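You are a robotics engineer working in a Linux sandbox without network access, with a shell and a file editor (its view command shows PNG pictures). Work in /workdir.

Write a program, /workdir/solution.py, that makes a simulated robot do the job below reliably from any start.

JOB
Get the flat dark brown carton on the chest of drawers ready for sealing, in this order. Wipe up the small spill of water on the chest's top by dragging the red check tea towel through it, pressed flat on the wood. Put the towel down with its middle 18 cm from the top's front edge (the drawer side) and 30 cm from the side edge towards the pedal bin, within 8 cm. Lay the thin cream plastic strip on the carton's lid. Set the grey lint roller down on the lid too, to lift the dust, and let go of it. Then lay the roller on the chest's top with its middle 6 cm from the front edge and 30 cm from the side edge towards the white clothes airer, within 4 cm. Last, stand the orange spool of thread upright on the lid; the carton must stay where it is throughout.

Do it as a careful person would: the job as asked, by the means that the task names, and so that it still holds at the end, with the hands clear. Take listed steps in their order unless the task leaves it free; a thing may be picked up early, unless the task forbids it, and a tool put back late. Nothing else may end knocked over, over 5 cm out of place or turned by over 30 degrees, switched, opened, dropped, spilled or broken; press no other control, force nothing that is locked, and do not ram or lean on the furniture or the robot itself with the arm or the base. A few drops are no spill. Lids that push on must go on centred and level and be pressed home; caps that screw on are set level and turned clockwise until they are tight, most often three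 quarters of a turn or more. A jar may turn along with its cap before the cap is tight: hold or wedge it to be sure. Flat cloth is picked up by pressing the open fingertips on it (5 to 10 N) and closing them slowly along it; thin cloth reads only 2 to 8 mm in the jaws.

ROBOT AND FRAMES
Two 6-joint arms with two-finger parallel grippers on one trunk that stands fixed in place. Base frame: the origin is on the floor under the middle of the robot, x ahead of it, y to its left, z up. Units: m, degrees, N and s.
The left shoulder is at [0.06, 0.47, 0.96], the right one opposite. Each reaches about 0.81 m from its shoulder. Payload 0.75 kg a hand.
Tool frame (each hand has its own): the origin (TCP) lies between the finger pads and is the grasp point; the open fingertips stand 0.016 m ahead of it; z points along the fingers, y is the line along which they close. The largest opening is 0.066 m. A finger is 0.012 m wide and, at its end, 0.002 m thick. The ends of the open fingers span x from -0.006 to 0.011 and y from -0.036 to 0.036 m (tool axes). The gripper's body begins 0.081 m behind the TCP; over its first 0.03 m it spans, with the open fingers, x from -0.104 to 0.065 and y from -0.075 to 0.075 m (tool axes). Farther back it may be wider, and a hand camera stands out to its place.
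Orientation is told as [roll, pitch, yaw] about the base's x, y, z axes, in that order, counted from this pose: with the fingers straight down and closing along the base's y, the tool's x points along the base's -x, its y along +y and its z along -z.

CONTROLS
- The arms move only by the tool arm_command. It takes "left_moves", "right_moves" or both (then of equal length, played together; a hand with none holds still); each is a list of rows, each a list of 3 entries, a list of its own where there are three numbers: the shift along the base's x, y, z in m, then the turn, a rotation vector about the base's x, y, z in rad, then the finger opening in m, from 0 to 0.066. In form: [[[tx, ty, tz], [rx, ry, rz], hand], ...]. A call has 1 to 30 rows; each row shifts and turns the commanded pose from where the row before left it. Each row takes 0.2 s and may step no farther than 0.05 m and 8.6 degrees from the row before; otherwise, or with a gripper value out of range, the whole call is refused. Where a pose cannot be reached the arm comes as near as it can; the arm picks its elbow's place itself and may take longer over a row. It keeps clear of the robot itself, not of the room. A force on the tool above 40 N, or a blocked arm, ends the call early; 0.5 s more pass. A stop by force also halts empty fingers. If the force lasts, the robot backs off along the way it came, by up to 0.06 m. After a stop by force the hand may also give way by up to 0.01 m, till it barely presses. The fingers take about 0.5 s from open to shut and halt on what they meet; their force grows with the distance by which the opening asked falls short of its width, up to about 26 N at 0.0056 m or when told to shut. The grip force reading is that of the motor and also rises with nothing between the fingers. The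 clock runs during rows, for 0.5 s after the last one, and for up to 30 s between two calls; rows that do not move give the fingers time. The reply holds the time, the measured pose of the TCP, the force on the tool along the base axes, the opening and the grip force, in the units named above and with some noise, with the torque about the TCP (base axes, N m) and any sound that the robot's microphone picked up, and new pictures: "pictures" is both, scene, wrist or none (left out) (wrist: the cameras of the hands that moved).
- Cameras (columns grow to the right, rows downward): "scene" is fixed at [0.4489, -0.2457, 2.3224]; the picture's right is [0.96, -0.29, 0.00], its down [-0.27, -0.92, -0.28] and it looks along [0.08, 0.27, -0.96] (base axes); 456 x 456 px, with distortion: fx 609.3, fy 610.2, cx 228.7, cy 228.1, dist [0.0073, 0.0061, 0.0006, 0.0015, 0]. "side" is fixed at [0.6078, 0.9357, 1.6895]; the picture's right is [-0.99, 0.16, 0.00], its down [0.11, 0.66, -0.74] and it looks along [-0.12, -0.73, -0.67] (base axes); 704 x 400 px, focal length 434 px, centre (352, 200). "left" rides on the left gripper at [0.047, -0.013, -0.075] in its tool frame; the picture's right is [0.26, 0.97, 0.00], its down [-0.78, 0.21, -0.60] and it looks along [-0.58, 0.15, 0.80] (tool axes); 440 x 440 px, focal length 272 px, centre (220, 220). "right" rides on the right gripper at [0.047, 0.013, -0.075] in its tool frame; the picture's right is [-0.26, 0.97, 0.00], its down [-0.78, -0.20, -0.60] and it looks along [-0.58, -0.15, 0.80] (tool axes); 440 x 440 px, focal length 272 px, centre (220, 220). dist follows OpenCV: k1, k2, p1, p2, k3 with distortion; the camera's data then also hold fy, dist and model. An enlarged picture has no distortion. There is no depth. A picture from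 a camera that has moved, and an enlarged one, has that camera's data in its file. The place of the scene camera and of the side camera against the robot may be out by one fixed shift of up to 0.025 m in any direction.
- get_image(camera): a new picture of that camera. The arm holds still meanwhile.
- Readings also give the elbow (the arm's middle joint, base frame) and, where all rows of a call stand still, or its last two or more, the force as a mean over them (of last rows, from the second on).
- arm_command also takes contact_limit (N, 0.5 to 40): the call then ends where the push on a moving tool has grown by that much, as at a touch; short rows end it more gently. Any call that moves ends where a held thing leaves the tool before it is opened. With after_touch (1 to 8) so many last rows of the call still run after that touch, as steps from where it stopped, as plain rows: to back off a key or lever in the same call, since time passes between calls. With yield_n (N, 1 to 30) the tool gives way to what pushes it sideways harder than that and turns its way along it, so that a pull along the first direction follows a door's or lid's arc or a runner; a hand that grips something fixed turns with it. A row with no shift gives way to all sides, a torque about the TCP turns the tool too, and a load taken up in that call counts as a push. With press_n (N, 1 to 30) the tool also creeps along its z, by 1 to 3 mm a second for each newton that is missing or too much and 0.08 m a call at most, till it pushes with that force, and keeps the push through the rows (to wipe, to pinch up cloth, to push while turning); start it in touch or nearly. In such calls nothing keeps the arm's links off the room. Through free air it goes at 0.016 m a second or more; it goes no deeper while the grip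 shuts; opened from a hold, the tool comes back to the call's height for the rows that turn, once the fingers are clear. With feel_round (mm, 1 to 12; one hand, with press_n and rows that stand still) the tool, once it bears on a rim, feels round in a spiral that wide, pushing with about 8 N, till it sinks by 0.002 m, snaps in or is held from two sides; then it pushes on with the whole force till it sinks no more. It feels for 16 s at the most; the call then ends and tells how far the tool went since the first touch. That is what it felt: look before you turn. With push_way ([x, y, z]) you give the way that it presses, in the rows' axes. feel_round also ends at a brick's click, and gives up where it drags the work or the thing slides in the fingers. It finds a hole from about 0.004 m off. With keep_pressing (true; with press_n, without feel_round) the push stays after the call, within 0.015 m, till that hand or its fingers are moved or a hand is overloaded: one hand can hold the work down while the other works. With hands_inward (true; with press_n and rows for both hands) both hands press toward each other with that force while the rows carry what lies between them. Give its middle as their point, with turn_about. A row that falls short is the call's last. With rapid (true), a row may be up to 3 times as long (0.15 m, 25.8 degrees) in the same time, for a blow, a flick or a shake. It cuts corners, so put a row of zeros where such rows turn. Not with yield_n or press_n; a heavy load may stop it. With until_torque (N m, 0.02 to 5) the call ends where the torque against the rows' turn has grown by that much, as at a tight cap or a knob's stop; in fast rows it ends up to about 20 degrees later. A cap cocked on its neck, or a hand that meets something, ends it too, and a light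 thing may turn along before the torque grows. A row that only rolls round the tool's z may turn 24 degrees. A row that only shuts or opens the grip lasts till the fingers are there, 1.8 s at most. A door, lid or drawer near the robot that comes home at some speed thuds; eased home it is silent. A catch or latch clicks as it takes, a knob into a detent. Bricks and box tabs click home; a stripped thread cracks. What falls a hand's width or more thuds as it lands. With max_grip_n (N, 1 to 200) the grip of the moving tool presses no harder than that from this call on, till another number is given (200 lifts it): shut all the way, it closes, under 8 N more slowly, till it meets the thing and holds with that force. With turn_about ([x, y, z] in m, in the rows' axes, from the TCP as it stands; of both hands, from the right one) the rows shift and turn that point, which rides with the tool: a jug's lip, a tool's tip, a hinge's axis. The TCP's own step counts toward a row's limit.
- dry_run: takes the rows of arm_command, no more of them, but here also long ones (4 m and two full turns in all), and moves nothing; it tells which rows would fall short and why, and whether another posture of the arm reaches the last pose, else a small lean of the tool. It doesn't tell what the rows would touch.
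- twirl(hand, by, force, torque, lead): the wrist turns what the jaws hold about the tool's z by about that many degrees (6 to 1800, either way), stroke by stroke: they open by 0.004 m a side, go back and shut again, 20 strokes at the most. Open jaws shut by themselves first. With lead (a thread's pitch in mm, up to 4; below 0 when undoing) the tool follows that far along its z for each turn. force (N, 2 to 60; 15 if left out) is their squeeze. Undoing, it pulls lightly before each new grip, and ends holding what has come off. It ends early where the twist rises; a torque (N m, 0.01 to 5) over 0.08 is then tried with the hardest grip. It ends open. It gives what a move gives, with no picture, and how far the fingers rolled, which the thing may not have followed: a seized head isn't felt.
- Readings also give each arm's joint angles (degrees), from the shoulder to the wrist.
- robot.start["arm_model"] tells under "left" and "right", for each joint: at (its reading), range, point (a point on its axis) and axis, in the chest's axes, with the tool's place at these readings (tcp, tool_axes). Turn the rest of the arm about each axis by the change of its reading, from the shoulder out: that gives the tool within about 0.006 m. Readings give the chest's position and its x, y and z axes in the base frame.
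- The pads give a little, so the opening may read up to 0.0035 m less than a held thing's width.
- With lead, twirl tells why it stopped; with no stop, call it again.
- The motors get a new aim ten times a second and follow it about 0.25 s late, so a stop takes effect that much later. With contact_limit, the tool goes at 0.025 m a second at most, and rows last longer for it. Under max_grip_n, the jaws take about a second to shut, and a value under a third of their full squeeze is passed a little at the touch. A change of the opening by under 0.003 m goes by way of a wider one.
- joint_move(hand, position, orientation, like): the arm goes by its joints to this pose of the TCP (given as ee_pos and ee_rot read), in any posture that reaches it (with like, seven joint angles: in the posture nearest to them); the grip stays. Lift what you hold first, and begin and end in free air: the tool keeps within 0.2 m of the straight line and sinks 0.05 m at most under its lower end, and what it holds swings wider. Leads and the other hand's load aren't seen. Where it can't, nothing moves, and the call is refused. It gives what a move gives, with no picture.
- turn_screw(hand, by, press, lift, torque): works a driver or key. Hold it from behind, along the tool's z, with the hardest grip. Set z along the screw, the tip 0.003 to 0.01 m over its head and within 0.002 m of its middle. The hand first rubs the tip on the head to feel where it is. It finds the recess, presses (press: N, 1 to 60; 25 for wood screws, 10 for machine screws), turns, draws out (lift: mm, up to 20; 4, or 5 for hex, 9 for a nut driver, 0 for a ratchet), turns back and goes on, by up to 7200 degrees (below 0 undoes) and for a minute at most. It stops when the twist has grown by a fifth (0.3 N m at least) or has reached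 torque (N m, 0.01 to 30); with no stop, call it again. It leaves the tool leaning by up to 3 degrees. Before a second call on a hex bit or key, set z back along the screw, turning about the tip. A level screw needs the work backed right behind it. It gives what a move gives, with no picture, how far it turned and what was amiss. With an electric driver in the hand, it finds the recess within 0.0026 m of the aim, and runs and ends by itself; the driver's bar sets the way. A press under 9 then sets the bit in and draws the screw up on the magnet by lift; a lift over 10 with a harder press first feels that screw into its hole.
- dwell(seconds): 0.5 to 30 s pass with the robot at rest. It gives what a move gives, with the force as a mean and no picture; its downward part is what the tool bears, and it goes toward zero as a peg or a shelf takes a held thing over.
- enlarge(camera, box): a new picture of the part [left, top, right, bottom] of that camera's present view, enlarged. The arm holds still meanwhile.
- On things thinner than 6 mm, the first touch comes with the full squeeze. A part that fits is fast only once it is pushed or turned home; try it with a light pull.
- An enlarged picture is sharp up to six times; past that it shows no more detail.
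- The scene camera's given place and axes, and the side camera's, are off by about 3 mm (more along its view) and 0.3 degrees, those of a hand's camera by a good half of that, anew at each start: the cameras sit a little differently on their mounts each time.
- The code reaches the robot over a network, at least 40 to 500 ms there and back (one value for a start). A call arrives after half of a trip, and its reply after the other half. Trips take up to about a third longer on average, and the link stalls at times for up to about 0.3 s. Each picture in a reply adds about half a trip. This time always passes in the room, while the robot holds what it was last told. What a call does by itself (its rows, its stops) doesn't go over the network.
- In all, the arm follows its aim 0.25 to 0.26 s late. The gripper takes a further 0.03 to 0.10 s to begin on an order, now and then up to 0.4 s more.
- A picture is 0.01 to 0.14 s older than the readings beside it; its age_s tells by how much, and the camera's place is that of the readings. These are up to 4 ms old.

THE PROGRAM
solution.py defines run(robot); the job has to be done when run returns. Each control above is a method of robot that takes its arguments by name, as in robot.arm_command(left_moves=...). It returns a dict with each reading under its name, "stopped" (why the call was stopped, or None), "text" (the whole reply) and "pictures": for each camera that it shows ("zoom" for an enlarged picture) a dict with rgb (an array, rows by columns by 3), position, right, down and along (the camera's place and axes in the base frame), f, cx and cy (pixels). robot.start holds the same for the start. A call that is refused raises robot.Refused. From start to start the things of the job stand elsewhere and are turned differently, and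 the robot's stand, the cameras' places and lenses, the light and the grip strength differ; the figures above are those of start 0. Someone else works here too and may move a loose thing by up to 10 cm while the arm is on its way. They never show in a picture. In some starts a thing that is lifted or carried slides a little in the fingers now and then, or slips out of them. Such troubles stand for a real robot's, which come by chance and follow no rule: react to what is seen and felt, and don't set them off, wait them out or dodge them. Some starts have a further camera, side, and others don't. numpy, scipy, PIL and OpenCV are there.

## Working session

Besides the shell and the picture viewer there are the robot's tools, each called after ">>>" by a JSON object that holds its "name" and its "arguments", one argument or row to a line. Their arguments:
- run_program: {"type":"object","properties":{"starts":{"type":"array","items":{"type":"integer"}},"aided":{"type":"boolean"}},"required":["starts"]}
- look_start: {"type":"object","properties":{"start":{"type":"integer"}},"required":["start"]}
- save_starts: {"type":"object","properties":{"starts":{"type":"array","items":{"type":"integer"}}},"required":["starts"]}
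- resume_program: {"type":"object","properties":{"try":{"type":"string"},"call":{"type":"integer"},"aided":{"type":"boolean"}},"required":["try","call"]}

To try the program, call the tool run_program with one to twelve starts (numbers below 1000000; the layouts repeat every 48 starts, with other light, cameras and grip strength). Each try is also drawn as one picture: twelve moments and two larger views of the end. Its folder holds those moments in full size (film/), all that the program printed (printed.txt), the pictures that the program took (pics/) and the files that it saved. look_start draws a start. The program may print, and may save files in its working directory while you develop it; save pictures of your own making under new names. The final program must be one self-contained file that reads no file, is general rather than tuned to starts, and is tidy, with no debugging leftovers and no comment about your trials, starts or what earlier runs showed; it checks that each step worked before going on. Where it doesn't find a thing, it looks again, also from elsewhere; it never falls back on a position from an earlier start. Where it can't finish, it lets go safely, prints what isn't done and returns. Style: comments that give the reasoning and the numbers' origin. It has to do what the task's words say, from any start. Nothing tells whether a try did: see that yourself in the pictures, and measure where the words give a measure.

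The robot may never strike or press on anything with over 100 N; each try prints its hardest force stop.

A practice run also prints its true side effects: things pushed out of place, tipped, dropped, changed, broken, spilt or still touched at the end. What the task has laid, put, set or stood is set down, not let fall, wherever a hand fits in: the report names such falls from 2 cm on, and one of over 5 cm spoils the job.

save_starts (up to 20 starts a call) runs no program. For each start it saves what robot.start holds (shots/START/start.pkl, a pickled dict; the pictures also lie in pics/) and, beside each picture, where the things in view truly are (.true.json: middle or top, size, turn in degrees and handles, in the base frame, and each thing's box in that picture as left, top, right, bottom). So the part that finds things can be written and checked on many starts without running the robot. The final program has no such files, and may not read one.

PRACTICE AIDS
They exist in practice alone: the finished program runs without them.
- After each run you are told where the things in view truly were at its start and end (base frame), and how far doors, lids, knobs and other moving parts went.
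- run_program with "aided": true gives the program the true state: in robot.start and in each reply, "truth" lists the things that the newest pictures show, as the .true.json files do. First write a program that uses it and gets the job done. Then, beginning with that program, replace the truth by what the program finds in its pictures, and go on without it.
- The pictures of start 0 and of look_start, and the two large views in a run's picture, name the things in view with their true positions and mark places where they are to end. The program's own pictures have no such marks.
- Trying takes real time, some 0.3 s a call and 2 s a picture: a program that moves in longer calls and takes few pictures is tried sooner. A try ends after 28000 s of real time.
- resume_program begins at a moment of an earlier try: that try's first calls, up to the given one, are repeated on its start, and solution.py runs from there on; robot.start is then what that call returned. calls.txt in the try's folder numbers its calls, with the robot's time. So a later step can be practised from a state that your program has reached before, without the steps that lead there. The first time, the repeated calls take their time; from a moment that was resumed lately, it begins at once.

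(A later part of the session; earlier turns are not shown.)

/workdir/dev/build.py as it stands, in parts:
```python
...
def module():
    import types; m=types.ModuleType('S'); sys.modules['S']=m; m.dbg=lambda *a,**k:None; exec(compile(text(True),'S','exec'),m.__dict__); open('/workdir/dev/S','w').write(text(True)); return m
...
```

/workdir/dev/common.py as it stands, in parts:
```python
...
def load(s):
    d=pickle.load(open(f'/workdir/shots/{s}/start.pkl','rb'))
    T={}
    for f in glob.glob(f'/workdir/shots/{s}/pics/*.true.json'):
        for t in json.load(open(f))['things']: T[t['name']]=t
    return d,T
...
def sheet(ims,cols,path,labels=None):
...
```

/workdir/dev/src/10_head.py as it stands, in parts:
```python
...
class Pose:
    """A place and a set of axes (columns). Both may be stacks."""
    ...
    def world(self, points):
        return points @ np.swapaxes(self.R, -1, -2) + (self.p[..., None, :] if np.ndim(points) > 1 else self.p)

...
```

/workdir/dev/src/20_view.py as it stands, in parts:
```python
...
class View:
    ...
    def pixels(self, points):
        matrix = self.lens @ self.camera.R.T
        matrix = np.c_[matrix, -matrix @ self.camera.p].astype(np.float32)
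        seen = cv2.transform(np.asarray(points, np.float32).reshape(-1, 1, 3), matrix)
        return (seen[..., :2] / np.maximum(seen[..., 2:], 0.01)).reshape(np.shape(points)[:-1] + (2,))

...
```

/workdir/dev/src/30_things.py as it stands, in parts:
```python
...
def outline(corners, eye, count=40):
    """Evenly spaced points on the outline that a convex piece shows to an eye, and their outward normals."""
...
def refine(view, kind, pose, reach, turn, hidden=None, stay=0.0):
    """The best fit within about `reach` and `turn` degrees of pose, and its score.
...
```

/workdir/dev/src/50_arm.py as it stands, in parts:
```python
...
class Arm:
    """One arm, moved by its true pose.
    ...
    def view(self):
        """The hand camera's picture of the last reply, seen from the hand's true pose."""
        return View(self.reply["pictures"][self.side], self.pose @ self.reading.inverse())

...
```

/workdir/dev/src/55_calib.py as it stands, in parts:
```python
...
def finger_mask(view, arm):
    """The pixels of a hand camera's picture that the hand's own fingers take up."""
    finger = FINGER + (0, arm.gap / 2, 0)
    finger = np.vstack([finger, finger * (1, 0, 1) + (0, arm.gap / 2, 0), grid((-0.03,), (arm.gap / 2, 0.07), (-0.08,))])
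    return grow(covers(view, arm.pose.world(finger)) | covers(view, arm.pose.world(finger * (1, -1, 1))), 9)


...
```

```bash
cd /workdir/runs; cat > ../dev/lg.sh <<'EOF'
#!/bin/bash
# brief log of a run
grep -v -e "   mv " -e "  sight" -e " done " /workdir/runs/$1/log.txt | sed -e 's/survey towel.*| strip/sv strip/' -e 's/ real[0-9]*$//' | awk '{k=$0; sub(/^ *[0-9]+ +[0-9.]+/,"",k)} $3=="find"{ if (seen[$4 $5]++) next } {print}' | cut -c1-${2:-170}
EOF
chmod +x ../dev/lg.sh; for s in 1 2 9; do echo == $s; ../dev/lg.sh 011_start$s | head -42; done
```

```text
== 1
  4   5.8   find roller 0.51 err[-4 -3 -1] -0deg tilt0
  5   5.8   find spool 0.17 err[248 795 -7] tilt0
  6   5.8   find strip 0.46 err[-6 -2 0] -1deg tilt0
  6   5.8 sv strip [25 -263 6]y79.0 t0 | roller [78 249 26]y-91.0 t0 | spool [86 -385 21]y14.0 t0
  6   5.8 spill [0.05688542 0.00765625] 0.02516477 192
  6   5.8 drag left [172 -44]y-40t35r0.52 [57 13]y-63t15r0.48 [57 33]y-65t15r0.47 [57 -17]y-60t20r0.48 [57 18]y-64t15r0.48 [152 6]y-48t25r0.51
 10  22.4   cal [-0.1, -0.0, -0.0, 1.7, -0.2, -1.1, -11.8, 8.3, -0.3] shift [-9 11 0]
 16  42.7   pinch 0.0034
 29  63.1   find roller 0.49 err[-4 -3 -1] -0deg tilt0
 30  63.1   find spool 0.29 err[-12 -17 0] tilt0
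 31  63.1   find strip 0.49 err[-6 -3 0] -1deg tilt0
 31  63.1 sv strip [25 -263 6]y79.0 t0 | roller [78 249 26]y-92.0 t0 | spool [86 -385 21]y14.0 t0
 31  63.1 left 0.0 0.0 0.0
 31  63.1 plan strip right  c4 g42 x-48 t30 l4 r0.36/0.51 >[232 -290 81] y30
 35  83.8   cal [0.8, 0.1, 0.0, -3.0, 0.4, 0.4, -8.4, 14.2, -0.1] shift [-9 11 0]
 37  87.8   hover strip 0.87 moved [7 6 0] err[0 3 0] -1deg tilt0
 42  94.4   at off(tool) [-0 0 -1] [25 -263 6]y79.0 t0
 44 107.2   closed 0.0136 [12 -259 7]y80.0 t3
 51 116.6   down off(tool) [-1 -1 0] [226 -278 83]y32.0 t3
 58 129.0   find roller 0.47 err[-4 -3 -1] 0deg tilt0
 59 129.0   find spool 0.30 err[-12 -17 0] tilt0
 61 129.0   find strip 0.52 err[-2 -2 0] 0deg tilt0
 61 129.0 sv strip [225 -276 81]y32.0 t0 | roller [78 249 26]y-92.0 t0 | spool [86 -385 21]y14.0 t0
 61 129.0 plan roller left  c25 g66 x20 t55 l0 r0.38/0.57 >[97 -195 101] y-46
 63 141.0   hover roller 0.20 moved [1 -4 0] err[-3 -7 -1] -0deg tilt0
 67 146.6   find roller 0.48 err[-4 -3 -1] -0deg tilt0
 70 146.6 sv strip [225 -276 81]y32.0 t0 | roller [78 249 26]y-92.0 t0 | spool [86 -385 21]y14.0 t0
 70 146.6 plan roller left  c25 g66 x20 t55 l0 r0.38/0.57 >[97 -195 101] y-46
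 72 157.8   hover roller 0.20 moved [2 -3 0] err[-3 -6 -1] -0deg tilt0
 78 163.2   find spool 0.14 err[246 794 -7] tilt0
 79 163.2   find strip 0.50 err[-2 -2 0] -0deg tilt0
 79 163.2 sv strip [225 -276 81]y32.0 t0 | roller [78 249 26]y-92.0 t0 | spool [86 -385 21]y14.0 t0
 79 163.2 plan roller left  c25 g66 x20 t55 l0 r0.38/0.57 >[97 -195 101] y-46
 81 174.4   hover roller 0.19 moved [1 -8 0] err[-4 -10 -1] -1deg tilt0
 87 179.8   find strip 0.54 err[-2 -2 0] 0deg tilt0
 87 179.8 sv strip [225 -276 81]y32.0 t0 | roller [78 249 26]y-92.0 t0 | spool [86 -385 21]y14.0 t0
 87 179.8 plan roller left  c25 g66 x20 t55 l0 r0.38/0.57 >[97 -195 101] y-46
 89 190.1   hover roller 0.19 moved [1 -8 0] err[-4 -10 -1] -0deg tilt0
 96 195.7 sv strip [225 -276 81]y32.0 t0 | roller [78 249 26]y-92.0 t0 | spool [86 -385 21]y14.0 t0
 96 195.7 plan roller left  c25 g66 x20 t55 l0 r0.38/0.57 >[97 -195 101] y-46
 98 206.4   hover roller 0.18 moved [2 -2 0] err[-3 -5 -1] -0deg tilt0
105 212.0 sv strip [225 -276 81]y32.0 t0 | roller [78 249 26]y-92.0 t0 | spool [86 -385 21]y14.0 t0
== 2
  4   5.7   find roller 0.49 err[-3 -1 -1] 0deg tilt0
  5   5.7   find spool 0.60 err[-3 -0 0] tilt0
  6   5.7   find strip 0.46 err[-5 2 0] -0deg tilt0
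  6   5.7 sv strip [25 -240 6]y90.0 t0 | roller [77 268 26]y-88.0 t0 | spool [20 -362 21]y1.0 t0
  6   5.7 spill [0.05781356 0.01075424] 0.12997024 236
  6   5.7 drag left [180 -62]y-30t40r0.53 [58 16]y-56t15r0.48 [58 36]y-58t15r0.47 [58 -14]y-53t20r0.48 [58 21]y-57t15r0.47 [160 -12]y-38t30r0.51
 10  20.9   cal [-0.6, -0.3, -0.3, -0.0, -0.6, 3.2, -18.1, 9.2, 1.6] shift [-14 2 0]
 16  37.0   pinch 0.0024
 28  56.5   find roller 0.46 err[-3 -1 -1] 0deg tilt0
 30  56.5   find strip 0.42 err[-5 2 0] 0deg tilt0
 31  56.5 sv strip [25 -240 6]y90.0 t0 | roller [77 268 26]y-88.0 t0 | spool [20 -362 21]y1.0 t0
 31  56.5 left 5.92199e-14 0.0 0.0
 31  56.5 drag left [130 118]y-60t15r0.48 [112 117]y-60t10r0.48
 37  79.2   pinch 0.0031
 45  87.1   find roller 0.41 err[-3 -1 -1] 1deg tilt126
 47  87.1   find strip 0.40 err[-5 2 0] 0deg tilt0
 48  87.1   find strip 0.47 err[-5 2 0] -0deg tilt0
 48  87.1 sv strip [25 -240 6]y90.0 t0 | roller [20 273 26]y-93.0 t126 | spool [20 -362 21]y1.0 t0
 48  87.1 plan strip right  c9 g34 x-67 t28 l12 r0.37/0.52 >[233 -255 81] y41
 52 109.3   cal [0.0, 0.0, 0.0, 0.0, 0.0, 0.0, 0.0, 0.0, 0.0] shift [-14 2 0]
 56 112.9   find roller 0.40 err[-2 -1 -1] 1deg tilt126
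 58 112.9 sv strip [25 -240 6]y90.0 t0 | roller [20 273 26]y-93.0 t126 | spool [20 -362 21]y1.0 t0
 58 112.9 plan strip right  c9 g34 x-67 t28 l12 r0.37/0.52 >[233 -255 81] y41
 62 132.9   cal [0.0, 0.0, 0.0, 0.0, 0.0, 0.0, 0.0, 0.0, 0.0] shift [-14 2 0]
 66 136.7   find roller 0.42 err[-3 -1 -1] 1deg tilt126
 67 136.7   find spool 0.61 err[-3 -0 0] tilt0
 68 136.7   find strip 0.41 err[-5 1 0] -0deg tilt0
 69 136.7 sv strip [25 -240 6]y90.0 t0 | roller [20 273 26]y-93.0 t126 | spool [20 -362 21]y1.0 t0
 69 136.7 plan strip right  c9 g34 x-67 t28 l12 r0.37/0.52 >[233 -255 81] y41
 73 159.2   cal [0.0, 0.0, 0.0, 0.0, 0.0, 0.0, 0.0, 0.0, 0.0] shift [-14 2 0]
 76 162.4   find roller 0.43 err[-3 -1 -1] 1deg tilt126
 79 162.4 sv strip [25 -240 6]y90.0 t0 | roller [20 273 26]y-93.0 t126 | spool [20 -362 21]y1.0 t0
 79 162.4 plan strip right  c9 g34 x-67 t28 l12 r0.37/0.52 >[233 -255 81] y41
 83 181.8   cal [0.0, 0.0, 0.0, 0.0, 0.0, 0.0, 0.0, 0.0, 0.0] shift [-14 2 0]
 90 185.6 sv strip [25 -240 6]y90.0 t0 | roller [20 273 26]y-93.0 t126 | spool [20 -362 21]y1.0 t0
 90 185.6 plan strip right  c9 g34 x-67 t28 l12 r0.36/0.52 >[233 -255 81] y41
 94 208.1   cal [0.0, 0.0, 0.0, 0.0, 0.0, 0.0, 0.0, 0.0, 0.0] shift [-14 2 0]
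101 212.1 sv strip [25 -240 6]y90.0 t0 | roller [20 273 26]y-93.0 t126 | spool [20 -362 21]y1.0 t0
101 212.1 plan strip right  c9 g34 x-67 t28 l12 r0.37/0.52 >[233 -255 81] y41
105 234.2   cal [0.0, 0.0, 0.0, 0.0, 0.0, 0.0, 0.0, 0.0, 0.0] shift [-14 2 0]
110 238.3   find spool 0.59 err[-3 -0 0] tilt0
111 238.3 sv strip [25 -240 6]y90.0 t0 | roller [20 273 26]y-93.0 t126 | spool [20 -362 21]y1.0 t0
== 9
  4   6.0   find roller 0.52 err[-2 -3 -1] -0deg tilt0
  5   6.0   find spool 0.60 err[2 -0 0] tilt0
  6   6.0   find strip 0.48 err[-1 -1 0] -0deg tilt0
  6   6.0 sv strip [22 -295 6]y-90.0 t0 | roller [61 190 26]y-102.0 t0 | spool [158 -383 21]y-91.0 t0
  6   6.0 spill [0.05880169 0.01048101] 0.09065657 237
  6   6.0 drag left [184 -66]y-40t30r0.51 [59 15]y-67t10r0.45 [59 35]y-69t5r0.46 [59 -15]y-64t15r0.45 [59 20]y-67t10r0.45 [164 -16]y-48t25r0.49
 10  25.4   cal [-0.1, -0.1, -0.1, 0.5, -1.4, 3.5, 2.6, 12.7, 0.6] shift [9 12 0]
 17  48.9   pinch 0.0028
 29  70.3   find roller 0.48 err[-4 -3 -1] 0deg tilt0
 30  70.3   find spool 0.34 err[2 -5 0] tilt0
 31  70.3   find spool 0.35 err[2 -5 0] tilt0
 32  70.3 sv strip [22 -295 6]y-90.0 t0 | roller [62 199 26]y-112.0 t0 | spool [158 -383 21]y-91.0 t0
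 32  70.3 left 0.0 0.0 0.0
 32  70.3 drag left [130 122]y-20t15r0.45 [100 121]y-20t0r0.47
 38  96.6   pinch 0.004
 46 111.9   find roller 0.44 err[-4 -2 -1] 0deg tilt0
 47 111.9   find roller 0.45 err[-4 -2 -1] 0deg tilt0
 48 111.9   find spool 0.56 err[2 -0 0] tilt0
 49 111.9 sv strip [22 -295 6]y-90.0 t0 | roller [62 199 26]y-112.0 t0 | spool [158 -383 21]y-91.0 t0
 49 111.9 plan strip right  c12 g34 x-32 t45 l4 r0.40/0.55 >[235 -275 81] y45
 53 138.9   cal [0.0, 0.0, 0.0, 0.0, 0.0, 0.0, 0.0, 0.0, 0.0] shift [9 12 0]
 58 143.7   find spool 0.58 err[2 -0 0] tilt0
 59 143.7   find strip 0.49 err[-1 -1 0] 0deg tilt0
 59 143.7 sv strip [22 -295 6]y-90.0 t0 | roller [62 199 26]y-112.0 t0 | spool [158 -383 21]y-91.0 t0
 59 143.7 plan strip right  c12 g34 x-32 t45 l4 r0.40/0.55 >[235 -275 81] y45
 63 168.1   cal [0.0, 0.0, 0.0, 0.0, 0.0, 0.0, 0.0, 0.0, 0.0] shift [9 12 0]
 69 172.8   find strip 0.47 err[-1 -1 0] 0deg tilt0
 69 172.8 sv strip [22 -295 6]y-90.0 t0 | roller [62 199 26]y-112.0 t0 | spool [158 -383 21]y-91.0 t0
 69 172.8 plan strip right  c12 g34 x-32 t45 l4 r0.40/0.55 >[235 -275 81] y45
 73 194.0   cal [0.0, 0.0, 0.0, 0.0, 0.0, 0.0, 0.0, 0.0, 0.0] shift [9 12 0]
 76 197.9   find roller 0.43 err[-4 -2 -1] 0deg tilt0
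 80 197.9 sv strip [22 -295 6]y-90.0 t0 | roller [62 199 26]y-112.0 t0 | spool [158 -383 21]y-91.0 t0
 80 197.9 plan strip right  c12 g34 x-32 t45 l4 r0.40/0.55 >[235 -275 81] y45
 84 223.4   cal [0.0, 0.0, 0.0, 0.0, 0.0, 0.0, 0.0, 0.0, 0.0] shift [9 12 0]
 88 227.8   find spool 0.55 err[2 -0 0] tilt0
 89 227.8 sv strip [22 -295 6]y-90.0 t0 | roller [62 199 26]y-112.0 t0 | spool [158 -383 21]y-91.0 t0
 89 227.8 plan strip right  c12 g34 x-32 t45 l4 r0.40/0.55 >[235 -275 81] y45
 93 250.2   cal [0.0, 0.0, 0.0, 0.0, 0.0, 0.0, 0.0, 0.0, 0.0] shift [9 12 0]
 97 254.7   find roller 0.46 err[-4 -2 -1] 0deg tilt0
 99 254.7   find spool 0.62 err[2 -0 0] tilt0
100 254.7 sv strip [22 -295 6]y-90.0 t0 | roller [62 199 26]y-112.0 t0 | spool [158 -383 21]y-91.0 t0
100 254.7 plan strip right  c13 g34 x-32 t45 l4 r0.40/0.55 >[235 -275 81] y45
```

```bash
cd /workdir/runs; for s in 6 7 10; do echo == $s; ../dev/lg.sh 011_start$s | head -75; done; grep STOP 011_*/log.txt | cut -c1-260
```

```text
== 6
  4   6.1   find roller 0.46 err[-2 7 -1] -1deg tilt0
  5   6.1   find spool 0.61 err[-2 -1 0] tilt0
  6   6.1   find strip 0.48 err[-4 1 0] -0deg tilt0
  6   6.1 sv strip [25 -240 6]y90.0 t0 | roller [36 214 26]y101.0 t0 | spool [40 -370 21]y90.0 t0
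  6   6.1 spill [0.05823237 0.01013278] 0.11987833 241
  6   6.1 drag left [172 -32]y-30t45r0.55 [58 15]y-52t25r0.51 [58 35]y-54t25r0.50 [58 -15]y-48t30r0.51 [58 20]y-52t25r0.51 [152 18]y-39t40r0.53
 10  24.0   cal [0.2, 0.0, -0.3, -1.3, -1.7, -0.1, 12.9, 12.7, 1.5] shift [18 10 0]
 16  40.2   pinch 0.0026
 30  60.6   find spool 0.60 err[-3 -1 0] tilt0
 31  60.6 sv strip [25 -240 6]y90.0 t0 | roller [36 214 26]y101.0 t0 | spool [40 -370 21]y90.0 t0
 31  60.6 left 3.2718494e-06 0.0 0.0
 31  60.6 drag left [164 114]y-20t25r0.55 [135 108]y-20t25r0.53
 38  81.3   pinch 0.0022
 46  93.5   find roller 0.40 err[-3 8 -1] -1deg tilt0
 47  93.5   find roller 0.38 err[-3 8 -1] -1deg tilt0
 48  93.5   find spool 0.66 err[-2 -1 0] tilt0
 49  93.5   find strip 0.49 err[-4 -0 0] -0deg tilt0
 49  93.5 sv strip [25 -240 6]y90.0 t0 | roller [36 214 26]y101.0 t0 | spool [40 -370 21]y90.0 t0
 49  93.5 plan strip right  c19 g54 x-79 t51 l12 r0.45/0.55 >[235 -274 81] y45
 53 115.2   cal [0.1, -0.0, -0.1, -1.0, -0.7, -0.4, 6.0, 7.3, 0.6] shift [18 10 0]
 55 120.4   hover strip 0.84 moved [-1 14 0] err[-5 14 0] 0deg tilt0
 62 128.6   at off(tool) [-2 -3 -2] [25 -240 6]y90.0 t0
 64 130.9   closed 0.0137 [29 -240 6]y91.0 t2
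 72 140.9   down off(tool) [-7 -4 -4] [233 -284 91]y44.0 t8
 80 150.7   find roller 0.39 err[-3 8 -1] -1deg tilt0
 81 150.7   find spool 0.62 err[-2 -1 0] tilt0
 82 150.7   find strip 0.91 err[-1 -2 0] -0deg tilt0
 82 150.7 sv strip [234 -285 81]y44.0 t0 | roller [36 214 26]y101.0 t0 | spool [36 -374 21]y97.0 t0
 82 150.7 plan roller left RELAY c62 g66 x35 t16 l16 r0.44/0.48 >[70 220 25] y90
 84 165.6   hover roller 0.39 moved [4 -2 0] err[1 6 -1] 1deg tilt0
 88 170.9   at off(tool) [1 -1 -2] [36 214 26]y101.0 t0
 90 174.2   closed 0.0479 [35 213 26]y102.0 t0
 97 183.4   down off(tool) [-1 1 -2] [69 213 28]y91.0 t1
107 192.4 sv strip [234 -285 81]y44.0 t0 | roller [66 212 28]y93.0 t4 | spool [36 -374 21]y97.0 t0
107 192.4 plan roller left RELAY c62 g66 x35 t16 l16 r0.47/0.46 >[50 200 25] y90
109 205.9   hover roller 0.24 moved [-1 -4 0] err[-3 5 -3] -3deg tilt4
113 211.1   at off(tool) [-0 1 -1] [66 212 28]y93.0 t4
115 214.4   closed 0.0484 [63 213 27]y92.0 t4
123 224.3   down off(tool) [0 1 -1] [52 195 29]y92.0 t4
130 233.9   find roller 0.52 err[-2 8 -1] -0deg tilt3
132 233.9   find strip 0.90 err[-1 -2 0] -0deg tilt0
132 233.9 sv strip [234 -285 81]y44.0 t0 | roller [52 194 26]y92.0 t3 | spool [36 -374 21]y97.0 t0
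132 233.9 plan roller left RELAY c62 g66 x35 t16 l16 r0.46/0.46 >[50 200 25] y90
134 246.6   hover roller 0.41 moved [2 -2 0] err[0 6 -1] -0deg tilt3
138 251.7   at off(tool) [-1 1 -1] [52 194 26]y92.0 t3
140 254.7   closed 0.048 [52 194 26]y92.0 t3
147 263.6   down off(tool) [1 0 -0] [51 195 26]y90.0 t3
154 272.9   find roller 0.45 err[-3 8 -1] -0deg tilt0
155 272.9   find spool 0.63 err[-2 -1 0] tilt0
156 272.9 sv strip [234 -285 81]y44.0 t0 | roller [52 196 26]y90.0 t0 | spool [36 -374 21]y97.0 t0
156 272.9 plan roller left RELAY c62 g66 x35 t16 l16 r0.46/0.46 >[50 200 25] y90
158 286.8   hover roller 0.40 moved [2 -2 0] err[-1 5 -1] -0deg tilt0
162 292.1   at off(tool) [-1 0 -2] [52 196 26]y90.0 t0
164 295.4   closed 0.0478 [49 196 26]y91.0 t2
171 304.2   down off(tool) [-0 -0 -0] [50 194 26]y91.0 t1
180 313.8 sv strip [234 -285 81]y44.0 t0 | roller [51 197 26]y90.0 t0 | spool [36 -374 21]y97.0 t0
180 313.8 plan roller left RELAY c62 g66 x35 t16 l16 r0.46/0.46 >[50 200 25] y90
182 326.8   hover roller 0.38 moved [2 -2 0] err[-0 5 -1] 0deg tilt0
186 331.9   at off(tool) [0 1 -1] [51 197 26]y90.0 t0
188 334.7   closed 0.0479 [49 197 26]y91.0 t1
195 343.5   down off(tool) [1 0 -0] [49 195 26]y90.0 t1
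204 352.8 sv strip [234 -285 81]y44.0 t0 | roller [50 196 26]y90.0 t0 | spool [36 -374 21]y97.0 t0
204 352.8 plan roller left RELAY c62 g66 x35 t16 l16 r0.46/0.46 >[50 200 25] y90
206 366.3   hover roller 0.37 moved [2 -2 0] err[0 6 -1] 0deg tilt0
210 371.4   at off(tool) [-1 -1 -2] [50 196 26]y90.0 t0
212 374.3   closed 0.0477 [48 196 26]y91.0 t1
219 383.3   down off(tool) [1 0 -1] [48 195 26]y91.0 t2
229 392.7 sv strip [234 -285 81]y44.0 t0 | roller [49 197 26]y90.0 t1 | spool [36 -374 21]y97.0 t0
229 392.7 end real851 cpu88
== 7
  4   5.8   find roller 0.38 err[-0 8 -1] -1deg tilt0
  5   5.8   find spool 0.54 err[1 4 0] tilt0
  6   5.8   find strip 0.41 err[-0 -1 0] 1deg tilt0
  6   5.8 sv strip [11 -200 6]y-85.0 t0 | roller [34 221 26]y100.0 t0 | spool [31 -319 21]y-102.0 t0
  6   5.8 spill [0.06142387 0.00817284] 0.05858036 243
  6   5.8 end real33 cpu7
== 10
  4   5.9   find roller 0.41 err[-1 -2 -1] 1deg tilt0
  5   5.9   find spool 0.62 err[2 -1 0] tilt0
  6   5.9   find strip 0.45 err[0 -2 0] 0deg tilt0
  6   5.9 sv strip [17 -211 6]y94.0 t0 | roller [33 302 26]y89.0 t0 | spool [28 -359 21]y-57.0 t0
  6   5.9 spill [0.05941935 0.00750538] 0.03554889 186
  6   5.9 drag left [174 -36]y-10t25r0.50 [59 13]y-32t10r0.44 [59 33]y-34t10r0.44 [59 -17]y-29t10r0.45 [59 18]y-33t10r0.44 [154 14]y-18t20r0.49
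 10  24.0   cal [-1.0, 0.0, -0.1, 5.4, -1.9, -0.8, 2.3, -24.2, 0.6] shift [10 -14 0]
 16  39.7   pinch 0.0021
 28  59.1   find roller 0.43 err[-1 -1 -1] 1deg tilt0
 30  59.1   find spool 0.61 err[2 -1 0] tilt0
 32  59.1   find strip 0.46 err[0 -2 0] 0deg tilt0
 32  59.1 sv strip [17 -211 6]y94.0 t0 | roller [33 302 26]y89.0 t0 | spool [28 -359 21]y-57.0 t0
 32  59.1 left 0.0 0.0 0.0
 32  59.1 plan strip left  c9 g54 x77 t50 l8 r0.38/0.53 >[253 -243 81] y135
 34  77.4   hover strip 0.80 moved [5 -14 0] err[5 -17 0] 1deg tilt0
 39  84.4   at off(tool) [-1 0 -2] [17 -211 6]y94.0 t0
 41  88.0   closed 0.0131 [20 -211 7]y93.0 t9
 48  97.8   down off(tool) [-1 0 -1] [241 -234 83]y134.0 t9
 56 107.3   find roller 0.42 err[-1 -2 -1] 1deg tilt0
 58 107.3   find strip 0.91 err[3 -0 0] -0deg tilt0
 58 107.3 sv strip [241 -234 81]y134.0 t0 | roller [33 302 26]y89.0 t0 | spool [28 -359 21]y-57.0 t0
 58 107.3 plan roller left  c10 g66 x20 t46 l8 r0.43/0.51 >[117 -214 101] y-45
 60 123.9   hover roller 0.38 moved [-5 10 0] err[-5 8 -1] 1deg tilt0
 67 132.2   at off(tool) [-0 0 -1] [33 302 26]y89.0 t0
 69 135.3   closed 0.0498 [31 302 26]y89.0 t1
 76 147.5   down off(tool) [-1 0 -1] [109 -208 103]y-47.0 t3
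 83 155.9   find roller 0.34 err[5 -4 -0] -0deg tilt0
 84 155.9   find roller 0.35 err[6 -3 -0] -1deg tilt0
 86 155.9 sv strip [241 -235 81]y134.0 t0 | roller [111 -209 101]y-49.0 t0 | spool [28 -359 21]y-57.0 t0
 86 155.9 plan roller left  c5 g66 x20 t46 l8 r0.51/0.39 >[55 -95 25] y-10
 88 167.3   hover roller 0.17 moved [8 -3 0] err[13 -6 -0] 2deg tilt0
 94 170.2 sv strip [241 -235 81]y134.0 t0 | roller [111 -209 101]y-49.0 t0 | spool [28 -359 21]y-57.0 t0
 94 170.2 plan roller left  c5 g66 x20 t46 l8 r0.51/0.39 >[55 -95 25] y-10
 96 181.3   hover roller 0.17 moved [9 -5 0] err[14 -9 -0] -1deg tilt0
 99 184.3   find roller 0.33 err[5 -4 -0] -0deg tilt0
100 184.3   find roller 0.36 err[5 -4 -0] -0deg tilt0
102 184.3   find strip 0.92 err[2 0 0] -0deg tilt0
102 184.3 sv strip [241 -235 81]y134.0 t0 | roller [111 -209 101]y-49.0 t0 | spool [28 -359 21]y-57.0 t0
102 184.3 plan roller left  c5 g66 x20 t46 l8 r0.51/0.39 >[55 -95 25] y-10
104 195.9   hover roller 0.20 moved [8 -4 0] err[12 -8 -0] -1deg tilt0
110 198.8 sv strip [241 -235 81]y134.0 t0 | roller [111 -209 101]y-49.0 t0 | spool [28 -359 21]y-57.0 t0
110 198.8 plan roller left  c5 g66 x20 t46 l8 r0.51/0.39 >[55 -95 25] y-10
112 209.8   hover roller 0.17 moved [8 -4 0] err[12 -8 -0] -1deg tilt0
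117 212.8   find spool 0.60 err[2 -0 0] tilt0
118 212.8 sv strip [241 -235 81]y134.0 t0 | roller [111 -209 101]y-49.0 t0 | spool [28 -359 21]y-57.0 t0
118 212.8 plan roller left  c5 g66 x20 t46 l8 r0.51/0.39 >[55 -95 25] y-10
120 223.3   hover roller 0.18 moved [8 -3 0] err[12 -7 -0] -1deg tilt0
123 226.2   find roller 0.32 err[5 -4 -0] -0deg tilt0
126 226.2 sv strip [241 -235 81]y134.0 t0 | roller [111 -209 101]y-49.0 t0 | spool [28 -359 21]y-57.0 t0
126 226.2 plan roller left  c5 g66 x20 t46 l8 r0.51/0.39 >[55 -95 25] y-10
128 237.3   hover roller 0.18 moved [8 -5 0] err[13 -8 -0] -1deg tilt0
134 240.2 sv strip [241 -235 81]y134.0 t0 | roller [111 -209 101]y-49.0 t0 | spool [28 -359 21]y-57.0 t0
134 240.2 end real535 cpu70
011_start6/log.txt: 63 129.8     mv r 5 [21 -302 24]  F [4, 2, 0] g 0.035 r0.448   IN[-25 -2 60]t0y90 CARTON7 STOP stopped in row 3 (right hand): the force on the tool passed its limit at 40 N (the readings are from after the stop); the commanded pose is now t
```

```bash
cd /workdir/runs; for s in 1 2 6 9; do echo == $s; grep -B1 sight 011_start$s/log.txt | head -14 | grep -v '^--' | cut -c1-110; done; grep -h "survey towel" 011_*/log.txt | cut -c1-62 | awk '{k=$8 $9 $10} !s[k]++' ; sed -n '/ 55 120/,/ 76 14/p' 011_start6/log.txt | cut -c1-150
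cd ../dev; cat > v_hover.py <<'EOF'
from common import *; import sys,build; S=build.module()
K={k.name:k for k in(S.STRIP,S.ROLLER,S.SPOOL)}; N={'strip':'plastic strip','roller':'lint roller','spool':'thread spool'}
def hovers(runs,kind=None):
    for run in runs:
        log=pickle.load(open(f'/workdir/runs/{run}/log.pkl','rb')); last=None
        for name,n,T,r in log:
            if name!='hover' or kind and r['kind']!=kind: continue
            key=(r['kind'],tuple(np.round(r['old'][0]/0.02)))
            if key==last: continue
            last=key
            class R: start=r['reply']
            arm=S.Arm(R,r['side']); arm.errors=r['errors']
            yield run,n,T,r,arm,K[r['kind']],S.Pose(*r['old'])
def draw(im,v,k,p,c):
    for part in k.parts: cv2.polylines(im,[np.round(v.pixels(S.outline(p.world(part.corners),v.camera.p,80)[0])).astype(np.int32)],True,c,1)
if __name__=='__main__':
    ims=[];L=[]
    for run,n,T,r,arm,k,old in hovers(sys.argv[2:],sys.argv[1] if sys.argv[1]!='all' else None):
        v=arm.view(); im=r['reply']['pictures'][arm.side]['rgb'].copy()
        new,sc=S.refine(v,k,old,0.015,5,S.finger_mask(v,arm),0.04)
        draw(im,v,k,old,(255,0,0)); draw(im,v,k,new,(0,255,0)); ims.append(im[:300]); L.append(f'{run[4:]} {n} {sc:.2f}')
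    sheet(ims,4,'../v/t.png',L)
EOF
python v_hover.py all 008_start0 011_start1 011_start6 011_start10
```

```text
== 1
  8  15.4     mv l 9 [54 193 181] e[-6 4 4] 1.2d F [-14, 5, -8] g 0.066 r0.524    
  8  15.4   sight left [ 1.5 -0.9  1.3] [-9 13 0] 0.90 True
  9  20.1     mv l 6 [-34 249 174] e[6 0 -3] 1.1d F [9, -5, 8] g 0.066 r0.387    
  9  20.1   sight left [ 0.7 -0.5  1.1] [-9 13 1] 0.80 True
 10  22.4     mv l 5 [97 208 179] e[-3 -1 2] 1.3d F [-14, 6, -11] g 0.066 r0.527    
 10  22.4   sight left [ 1.3 -0.9  1.4] [-9 12 -1] 0.92 True
 33  76.5     mv r 7 [-85 -316 221] e[-3 -5 4] 1.7d F [-10, -13, -16] g 0.066 r0.524    
 33  76.5   sight right [-2.4 -2.3 -0.8] [-7 12 -2] 0.74 True
 34  81.5     mv r 6 [-18 -228 208] e[4 4 -9] 1.5d F [9, 13, 11] g 0.066 r0.505    
 34  81.5   sight right [-2.2 -2.  -0.3] [-8 13 -3] 0.57 True
 35  83.8     mv r 5 [-80 -271 215] e[2 -1 -2] 1.0d F [-1, -3, -10] g 0.066 r0.520    
 35  83.8   sight right [-2.5 -2.4 -0.7] [-7 13 -4] 0.52 True
== 2
  8  13.7     mv l 9 [60 204 180] e[-4 6 3] 1.0d F [-13, 5, -10] g 0.0658 r0.525    
  8  13.7   sight left [-0.5 -1.1 -3.8] [-18 5 5] 0.93 True
  9  18.6     mv l 6 [-91 277 216] e[5 -1 -1] 0.5d F [7, -1, 9] g 0.0658 r0.397    
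  9  18.6   sight left [ 0.9 -1.5 -3.5] [-19 7 8] 0.82 True
 10  20.9     mv l 6 [82 197 178] e[-2 -1 1] 0.9d F [-13, 5, -10] g 0.0658 r0.525    
 10  20.9   sight left [ 0.  -1.2 -3.9] [-19 5 5] 0.93 True
 50 101.4     mv r 7 [-101 -308 220] e[-4 -6 3] 1.8d F [-7, -10, -12] g 0.0661 r0.515    
 50 101.4   sight right [ 0.6 -0.1  0.6] [-5 1 1] 0.47 True
 51 105.9     mv r 6 [-37 -222 221] e[-1 0 4] 0.4d F [0, 1, 7] g 0.0661 r0.503    
 51 105.9   sight right [0.6 0.2 1.1] [-1 2 0] 0.44 True
 52 109.3     mv r 5 [-75 -262 213] e[1 -0 -4] 0.5d F [-7, -13, -12] g 0.0661 r0.522    
 52 109.3   sight right [ 0.1 -0.4  1. ] [-4 1 0] 0.39 True
== 6
  8  16.6     mv l 10 [-53 183 178] e[-4 3 1] 1.1d F [-17, 5, -14] g 0.0662 r0.526    
  8  16.6   sight left [-2.  -1.3  0.1] [18 8 2] 0.87 True
  9  21.7     mv l 6 [-105 218 216] e[4 -2 -1] 0.9d F [10, -3, 12] g 0.0662 r0.435    
  9  21.7   sight left [-2.1 -1.2 -0.3] [18 8 8] 0.82 True
 10  24.0     mv l 5 [-54 222 218] e[-5 2 1] 1.0d F [-14, 4, -14] g 0.0662 r0.514    
 10  24.0   sight left [-1.8 -1.2 -0.1] [19 9 5] 0.86 True
 51 108.8     mv r 7 [-208 -385 221] e[-2 -5 4] 1.5d F [-9, -9, -13] g 0.0658 r0.516    
 51 108.8   sight right [ 0.1 -1.2  0.2] [14 9 1] 0.59 True
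 52 112.9     mv r 6 [-126 -283 221] e[1 -3 4] 0.6d F [0, 2, 6] g 0.0658 r0.510    
 52 112.9   sight right [-0.7 -1.5  0.4] [18 16 -1] 0.35 True
 53 115.2     mv r 5 [-181 -336 203] e[5 4 -14] 1.7d F [5, 4, -2] g 0.0658 r0.513    
 53 115.2   sight right [-0.1 -1.6  0.3] [15 10 -3] 0.38 True
== 9
  8  17.7     mv l 10 [58 149 179] e[-3 2 2] 1.3d F [-14, 5, -12] g 0.066 r0.523    
  8  17.7   sight left [-0.1 -1.8 -3.4] [8 12 2] 0.92 True
  9  22.6     mv l 6 [-114 210 219] e[5 2 2] 0.4d F [6, 2, 9] g 0.066 r0.393    
  9  22.6   sight left [ 1.3 -1.9 -3.1] [7 12 6] 0.80 True
 10  25.4     mv l 6 [78 168 174] e[-3 1 -3] 0.4d F [-14, 3, -12] g 0.066 r0.504    
 10  25.4   sight left [ 0.5 -1.8 -3.6] [8 12 3] 0.93 True
 51 129.2     mv r 6 [-121 -409 218] e[-1 3 1] 1.1d F [-7, -10, -13] g 0.0661 r0.521    
 51 129.2   sight right [ 1.3  2.1 -0.6] [-4 4 -3] 0.41 True
 52 134.3     mv r 6 [-61 -313 218] e[-1 -1 1] 0.6d F [-2, -1, 3] g 0.0661 r0.512    
 52 134.3   sight right [ 1.7  2.7 -0.8] [2 8 -6] 0.33 True
 53 138.9     mv r 5 [-97 -371 216] e[3 1 -1] 0.7d F [-7, -9, -11] g 0.0661 r0.525    
 53 138.9   sight right [ 1.7  2.5 -0.6] [2 6 -5] 0.31 True
  6   5.8 survey towel [282 102] true [282 102 1]y t carton er
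 31  63.1 survey towel [230 115] true [215 95 4]y t carton err
 32  59.1 survey towel [230 135] true [227 120 2]y t carton er
 31  56.5 survey towel [238 126] true [231 109 3]y t carton er
 48  87.1 survey towel [217 128] true [208 107 4]y t carton er
 31  60.6 survey towel [249 131] true [243 120 1]y t carton er
 49  93.5 survey towel [212 133] true [201 118 4]y t carton er
107 192.4 survey towel [219 127] true [197 119 3]y t carton er
132 233.9 survey towel [219 130] true [196 120 3]y t carton er
204 352.8 survey towel [214 131] true [195 120 3]y t carton er
 32  70.3 survey towel [250 126] true [244 113 2]y t carton er
 49 111.9 survey towel [222 138] true [214 119 4]y t carton er
 55 120.4     mv r 8 [11 -392 82] e[5 -4 4] 0.6d F [-1, -1, 5] g 0.0658 r0.438    
 55 120.4   hover strip 0.84 moved [-1 14 0] err[-5 14 0] 0deg tilt0
 56 122.4     mv r 4 [8 -362 70] e[-1 1 1] 0.5d F [-2, -1, 3] g 0.0541 r0.436   IN[-27 -5 136]t0y90 
 57 123.7     mv r 3 [11 -337 43] e[-3 -2 -3] 0.3d F [-8, -5, 0] g 0.0541 r0.437   IN[-32 -8 100]t0y90 
 58 124.6     mv r 1 [14 -335 46] e[1 1 -1] 0.5d F [-14, -5, -2] g 0.0541 r0.441   IN[-30 -4 99]t0y90 
 59 125.7     mv r 2 [15 -317 31] e[-2 -1 0] 0.4d F [-14, -6, 1] g 0.054 r0.443   IN[-29 -7 76]t0y90 
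 60 126.8     mv r 2 [19 -307 26] e[0 -3 4] 0.5d F [-16, -14, 5] g 0.0541 r0.446   IN[-27 -3 65]t0y90 CARTON4 
 61 127.7     mv r 1 [21 -305 26] e[2 -1 4] 0.6d F [-17, -13, 6] g 0.0541 r0.448   IN[-26 -1 63]t0y90 CARTON6 
 62 128.6     mv r 1 [21 -305 26] e[3 -0 4] 0.6d F [-2, -9, 12] g 0.0544 r0.448   IN[-26 -1 63]t0y90 CARTON7 
 62 128.6   at off(tool) [-2 -3 -2] [25 -240 6]y90.0 t0
 63 129.8     mv r 5 [21 -302 24]  F [4, 2, 0] g 0.035 r0.448   IN[-25 -2 60]t0y90 CARTON7 STOP stopped in row 3 (right hand): the force on the tool p
 64 130.9     mv r 1 [21 -303 24]  F [-2, -1, 1] g 0.0137 r0.448   IN[-25 -6 61]t2y91 CARTON7 
 64 130.9   closed 0.0137 [29 -240 6]y91.0 t2
 65 132.2     mv r 3 [19 -305 41] e[0 -0 -16] 1.7d F [0, 2, -8] g 0.0134 r0.458   IN[-25 -6 62]t6y91 CARTON7 
 66 133.7     mv r 4 [25 -302 138] e[6 3 2] 0.5d F [1, 0, -8] g 0.0132 r0.499   IN[-26 -7 62]t7y90 CARTON7 
 67 135.8     mv r 7 [172 -332 153] e[-8 -4 14] 1.9d F [-19, -10, -7] g 0.0132 r0.553   IN[-30 0 64]t10y45 CARTON7 
 68 137.1     mv r 3 [180 -325 130] e[0 3 6] 0.9d F [2, 2, 7] g 0.0132 r0.551   IN[-29 -0 64]t8y45 CARTON7 
 69 138.1     mv r 1 [181 -328 123] e[1 -0 -1] 0.3d F [4, 0, 6] g 0.0132 r0.550   IN[-30 -1 64]t8y45 CARTON7 
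 70 139.2     mv r 2 [180 -329 104] e[0 -1 -4] 0.5d F [6, 4, 5] g 0.0132 r0.542   IN[-30 -1 64]t8y45 CARTON7 
 71 140.1     mv r 1 [179 -329 104] e[-0 -1 -4] 0.7d F [-16, -6, -5] g 0.0132 r0.542   IN[-30 0 64]t8y45 CARTON7 
 72 140.9     mv r 1 [182 -328 107] e[3 -1 8] 0.7d F [2, 0, 4] g 0.0132 r0.542   IN[-30 0 64]t8y44 CARTON7 
 72 140.9   down off(tool) [-7 -4 -4] [233 -284 91]y44.0 t8
 73 143.5     mv r 5 [183 -328 108]  F [8, 4, 5] g 0.054 r0.542   IN[-22 1 71]t0y44 CARTON7 
 74 144.6     mv r 2 [182 -328 111] e[-1 -0 -9] 0.7d F [-15, -7, -7] g 0.054 r0.545   IN[-20 1 73]t0y44 CARTON7 
 75 146.5     mv r 5 [147 -348 144] e[3 6 -13] 1.3d F [20, 11, 4] g 0.054 r0.526   IN[-20 -3 125]t0y44 CARTON7 
 76 147.8     mv r 3 [106 -380 194] e[3 -1 7] 0.6d F [15, 8, 5] g 0.054 r0.509    CARTON7 
```

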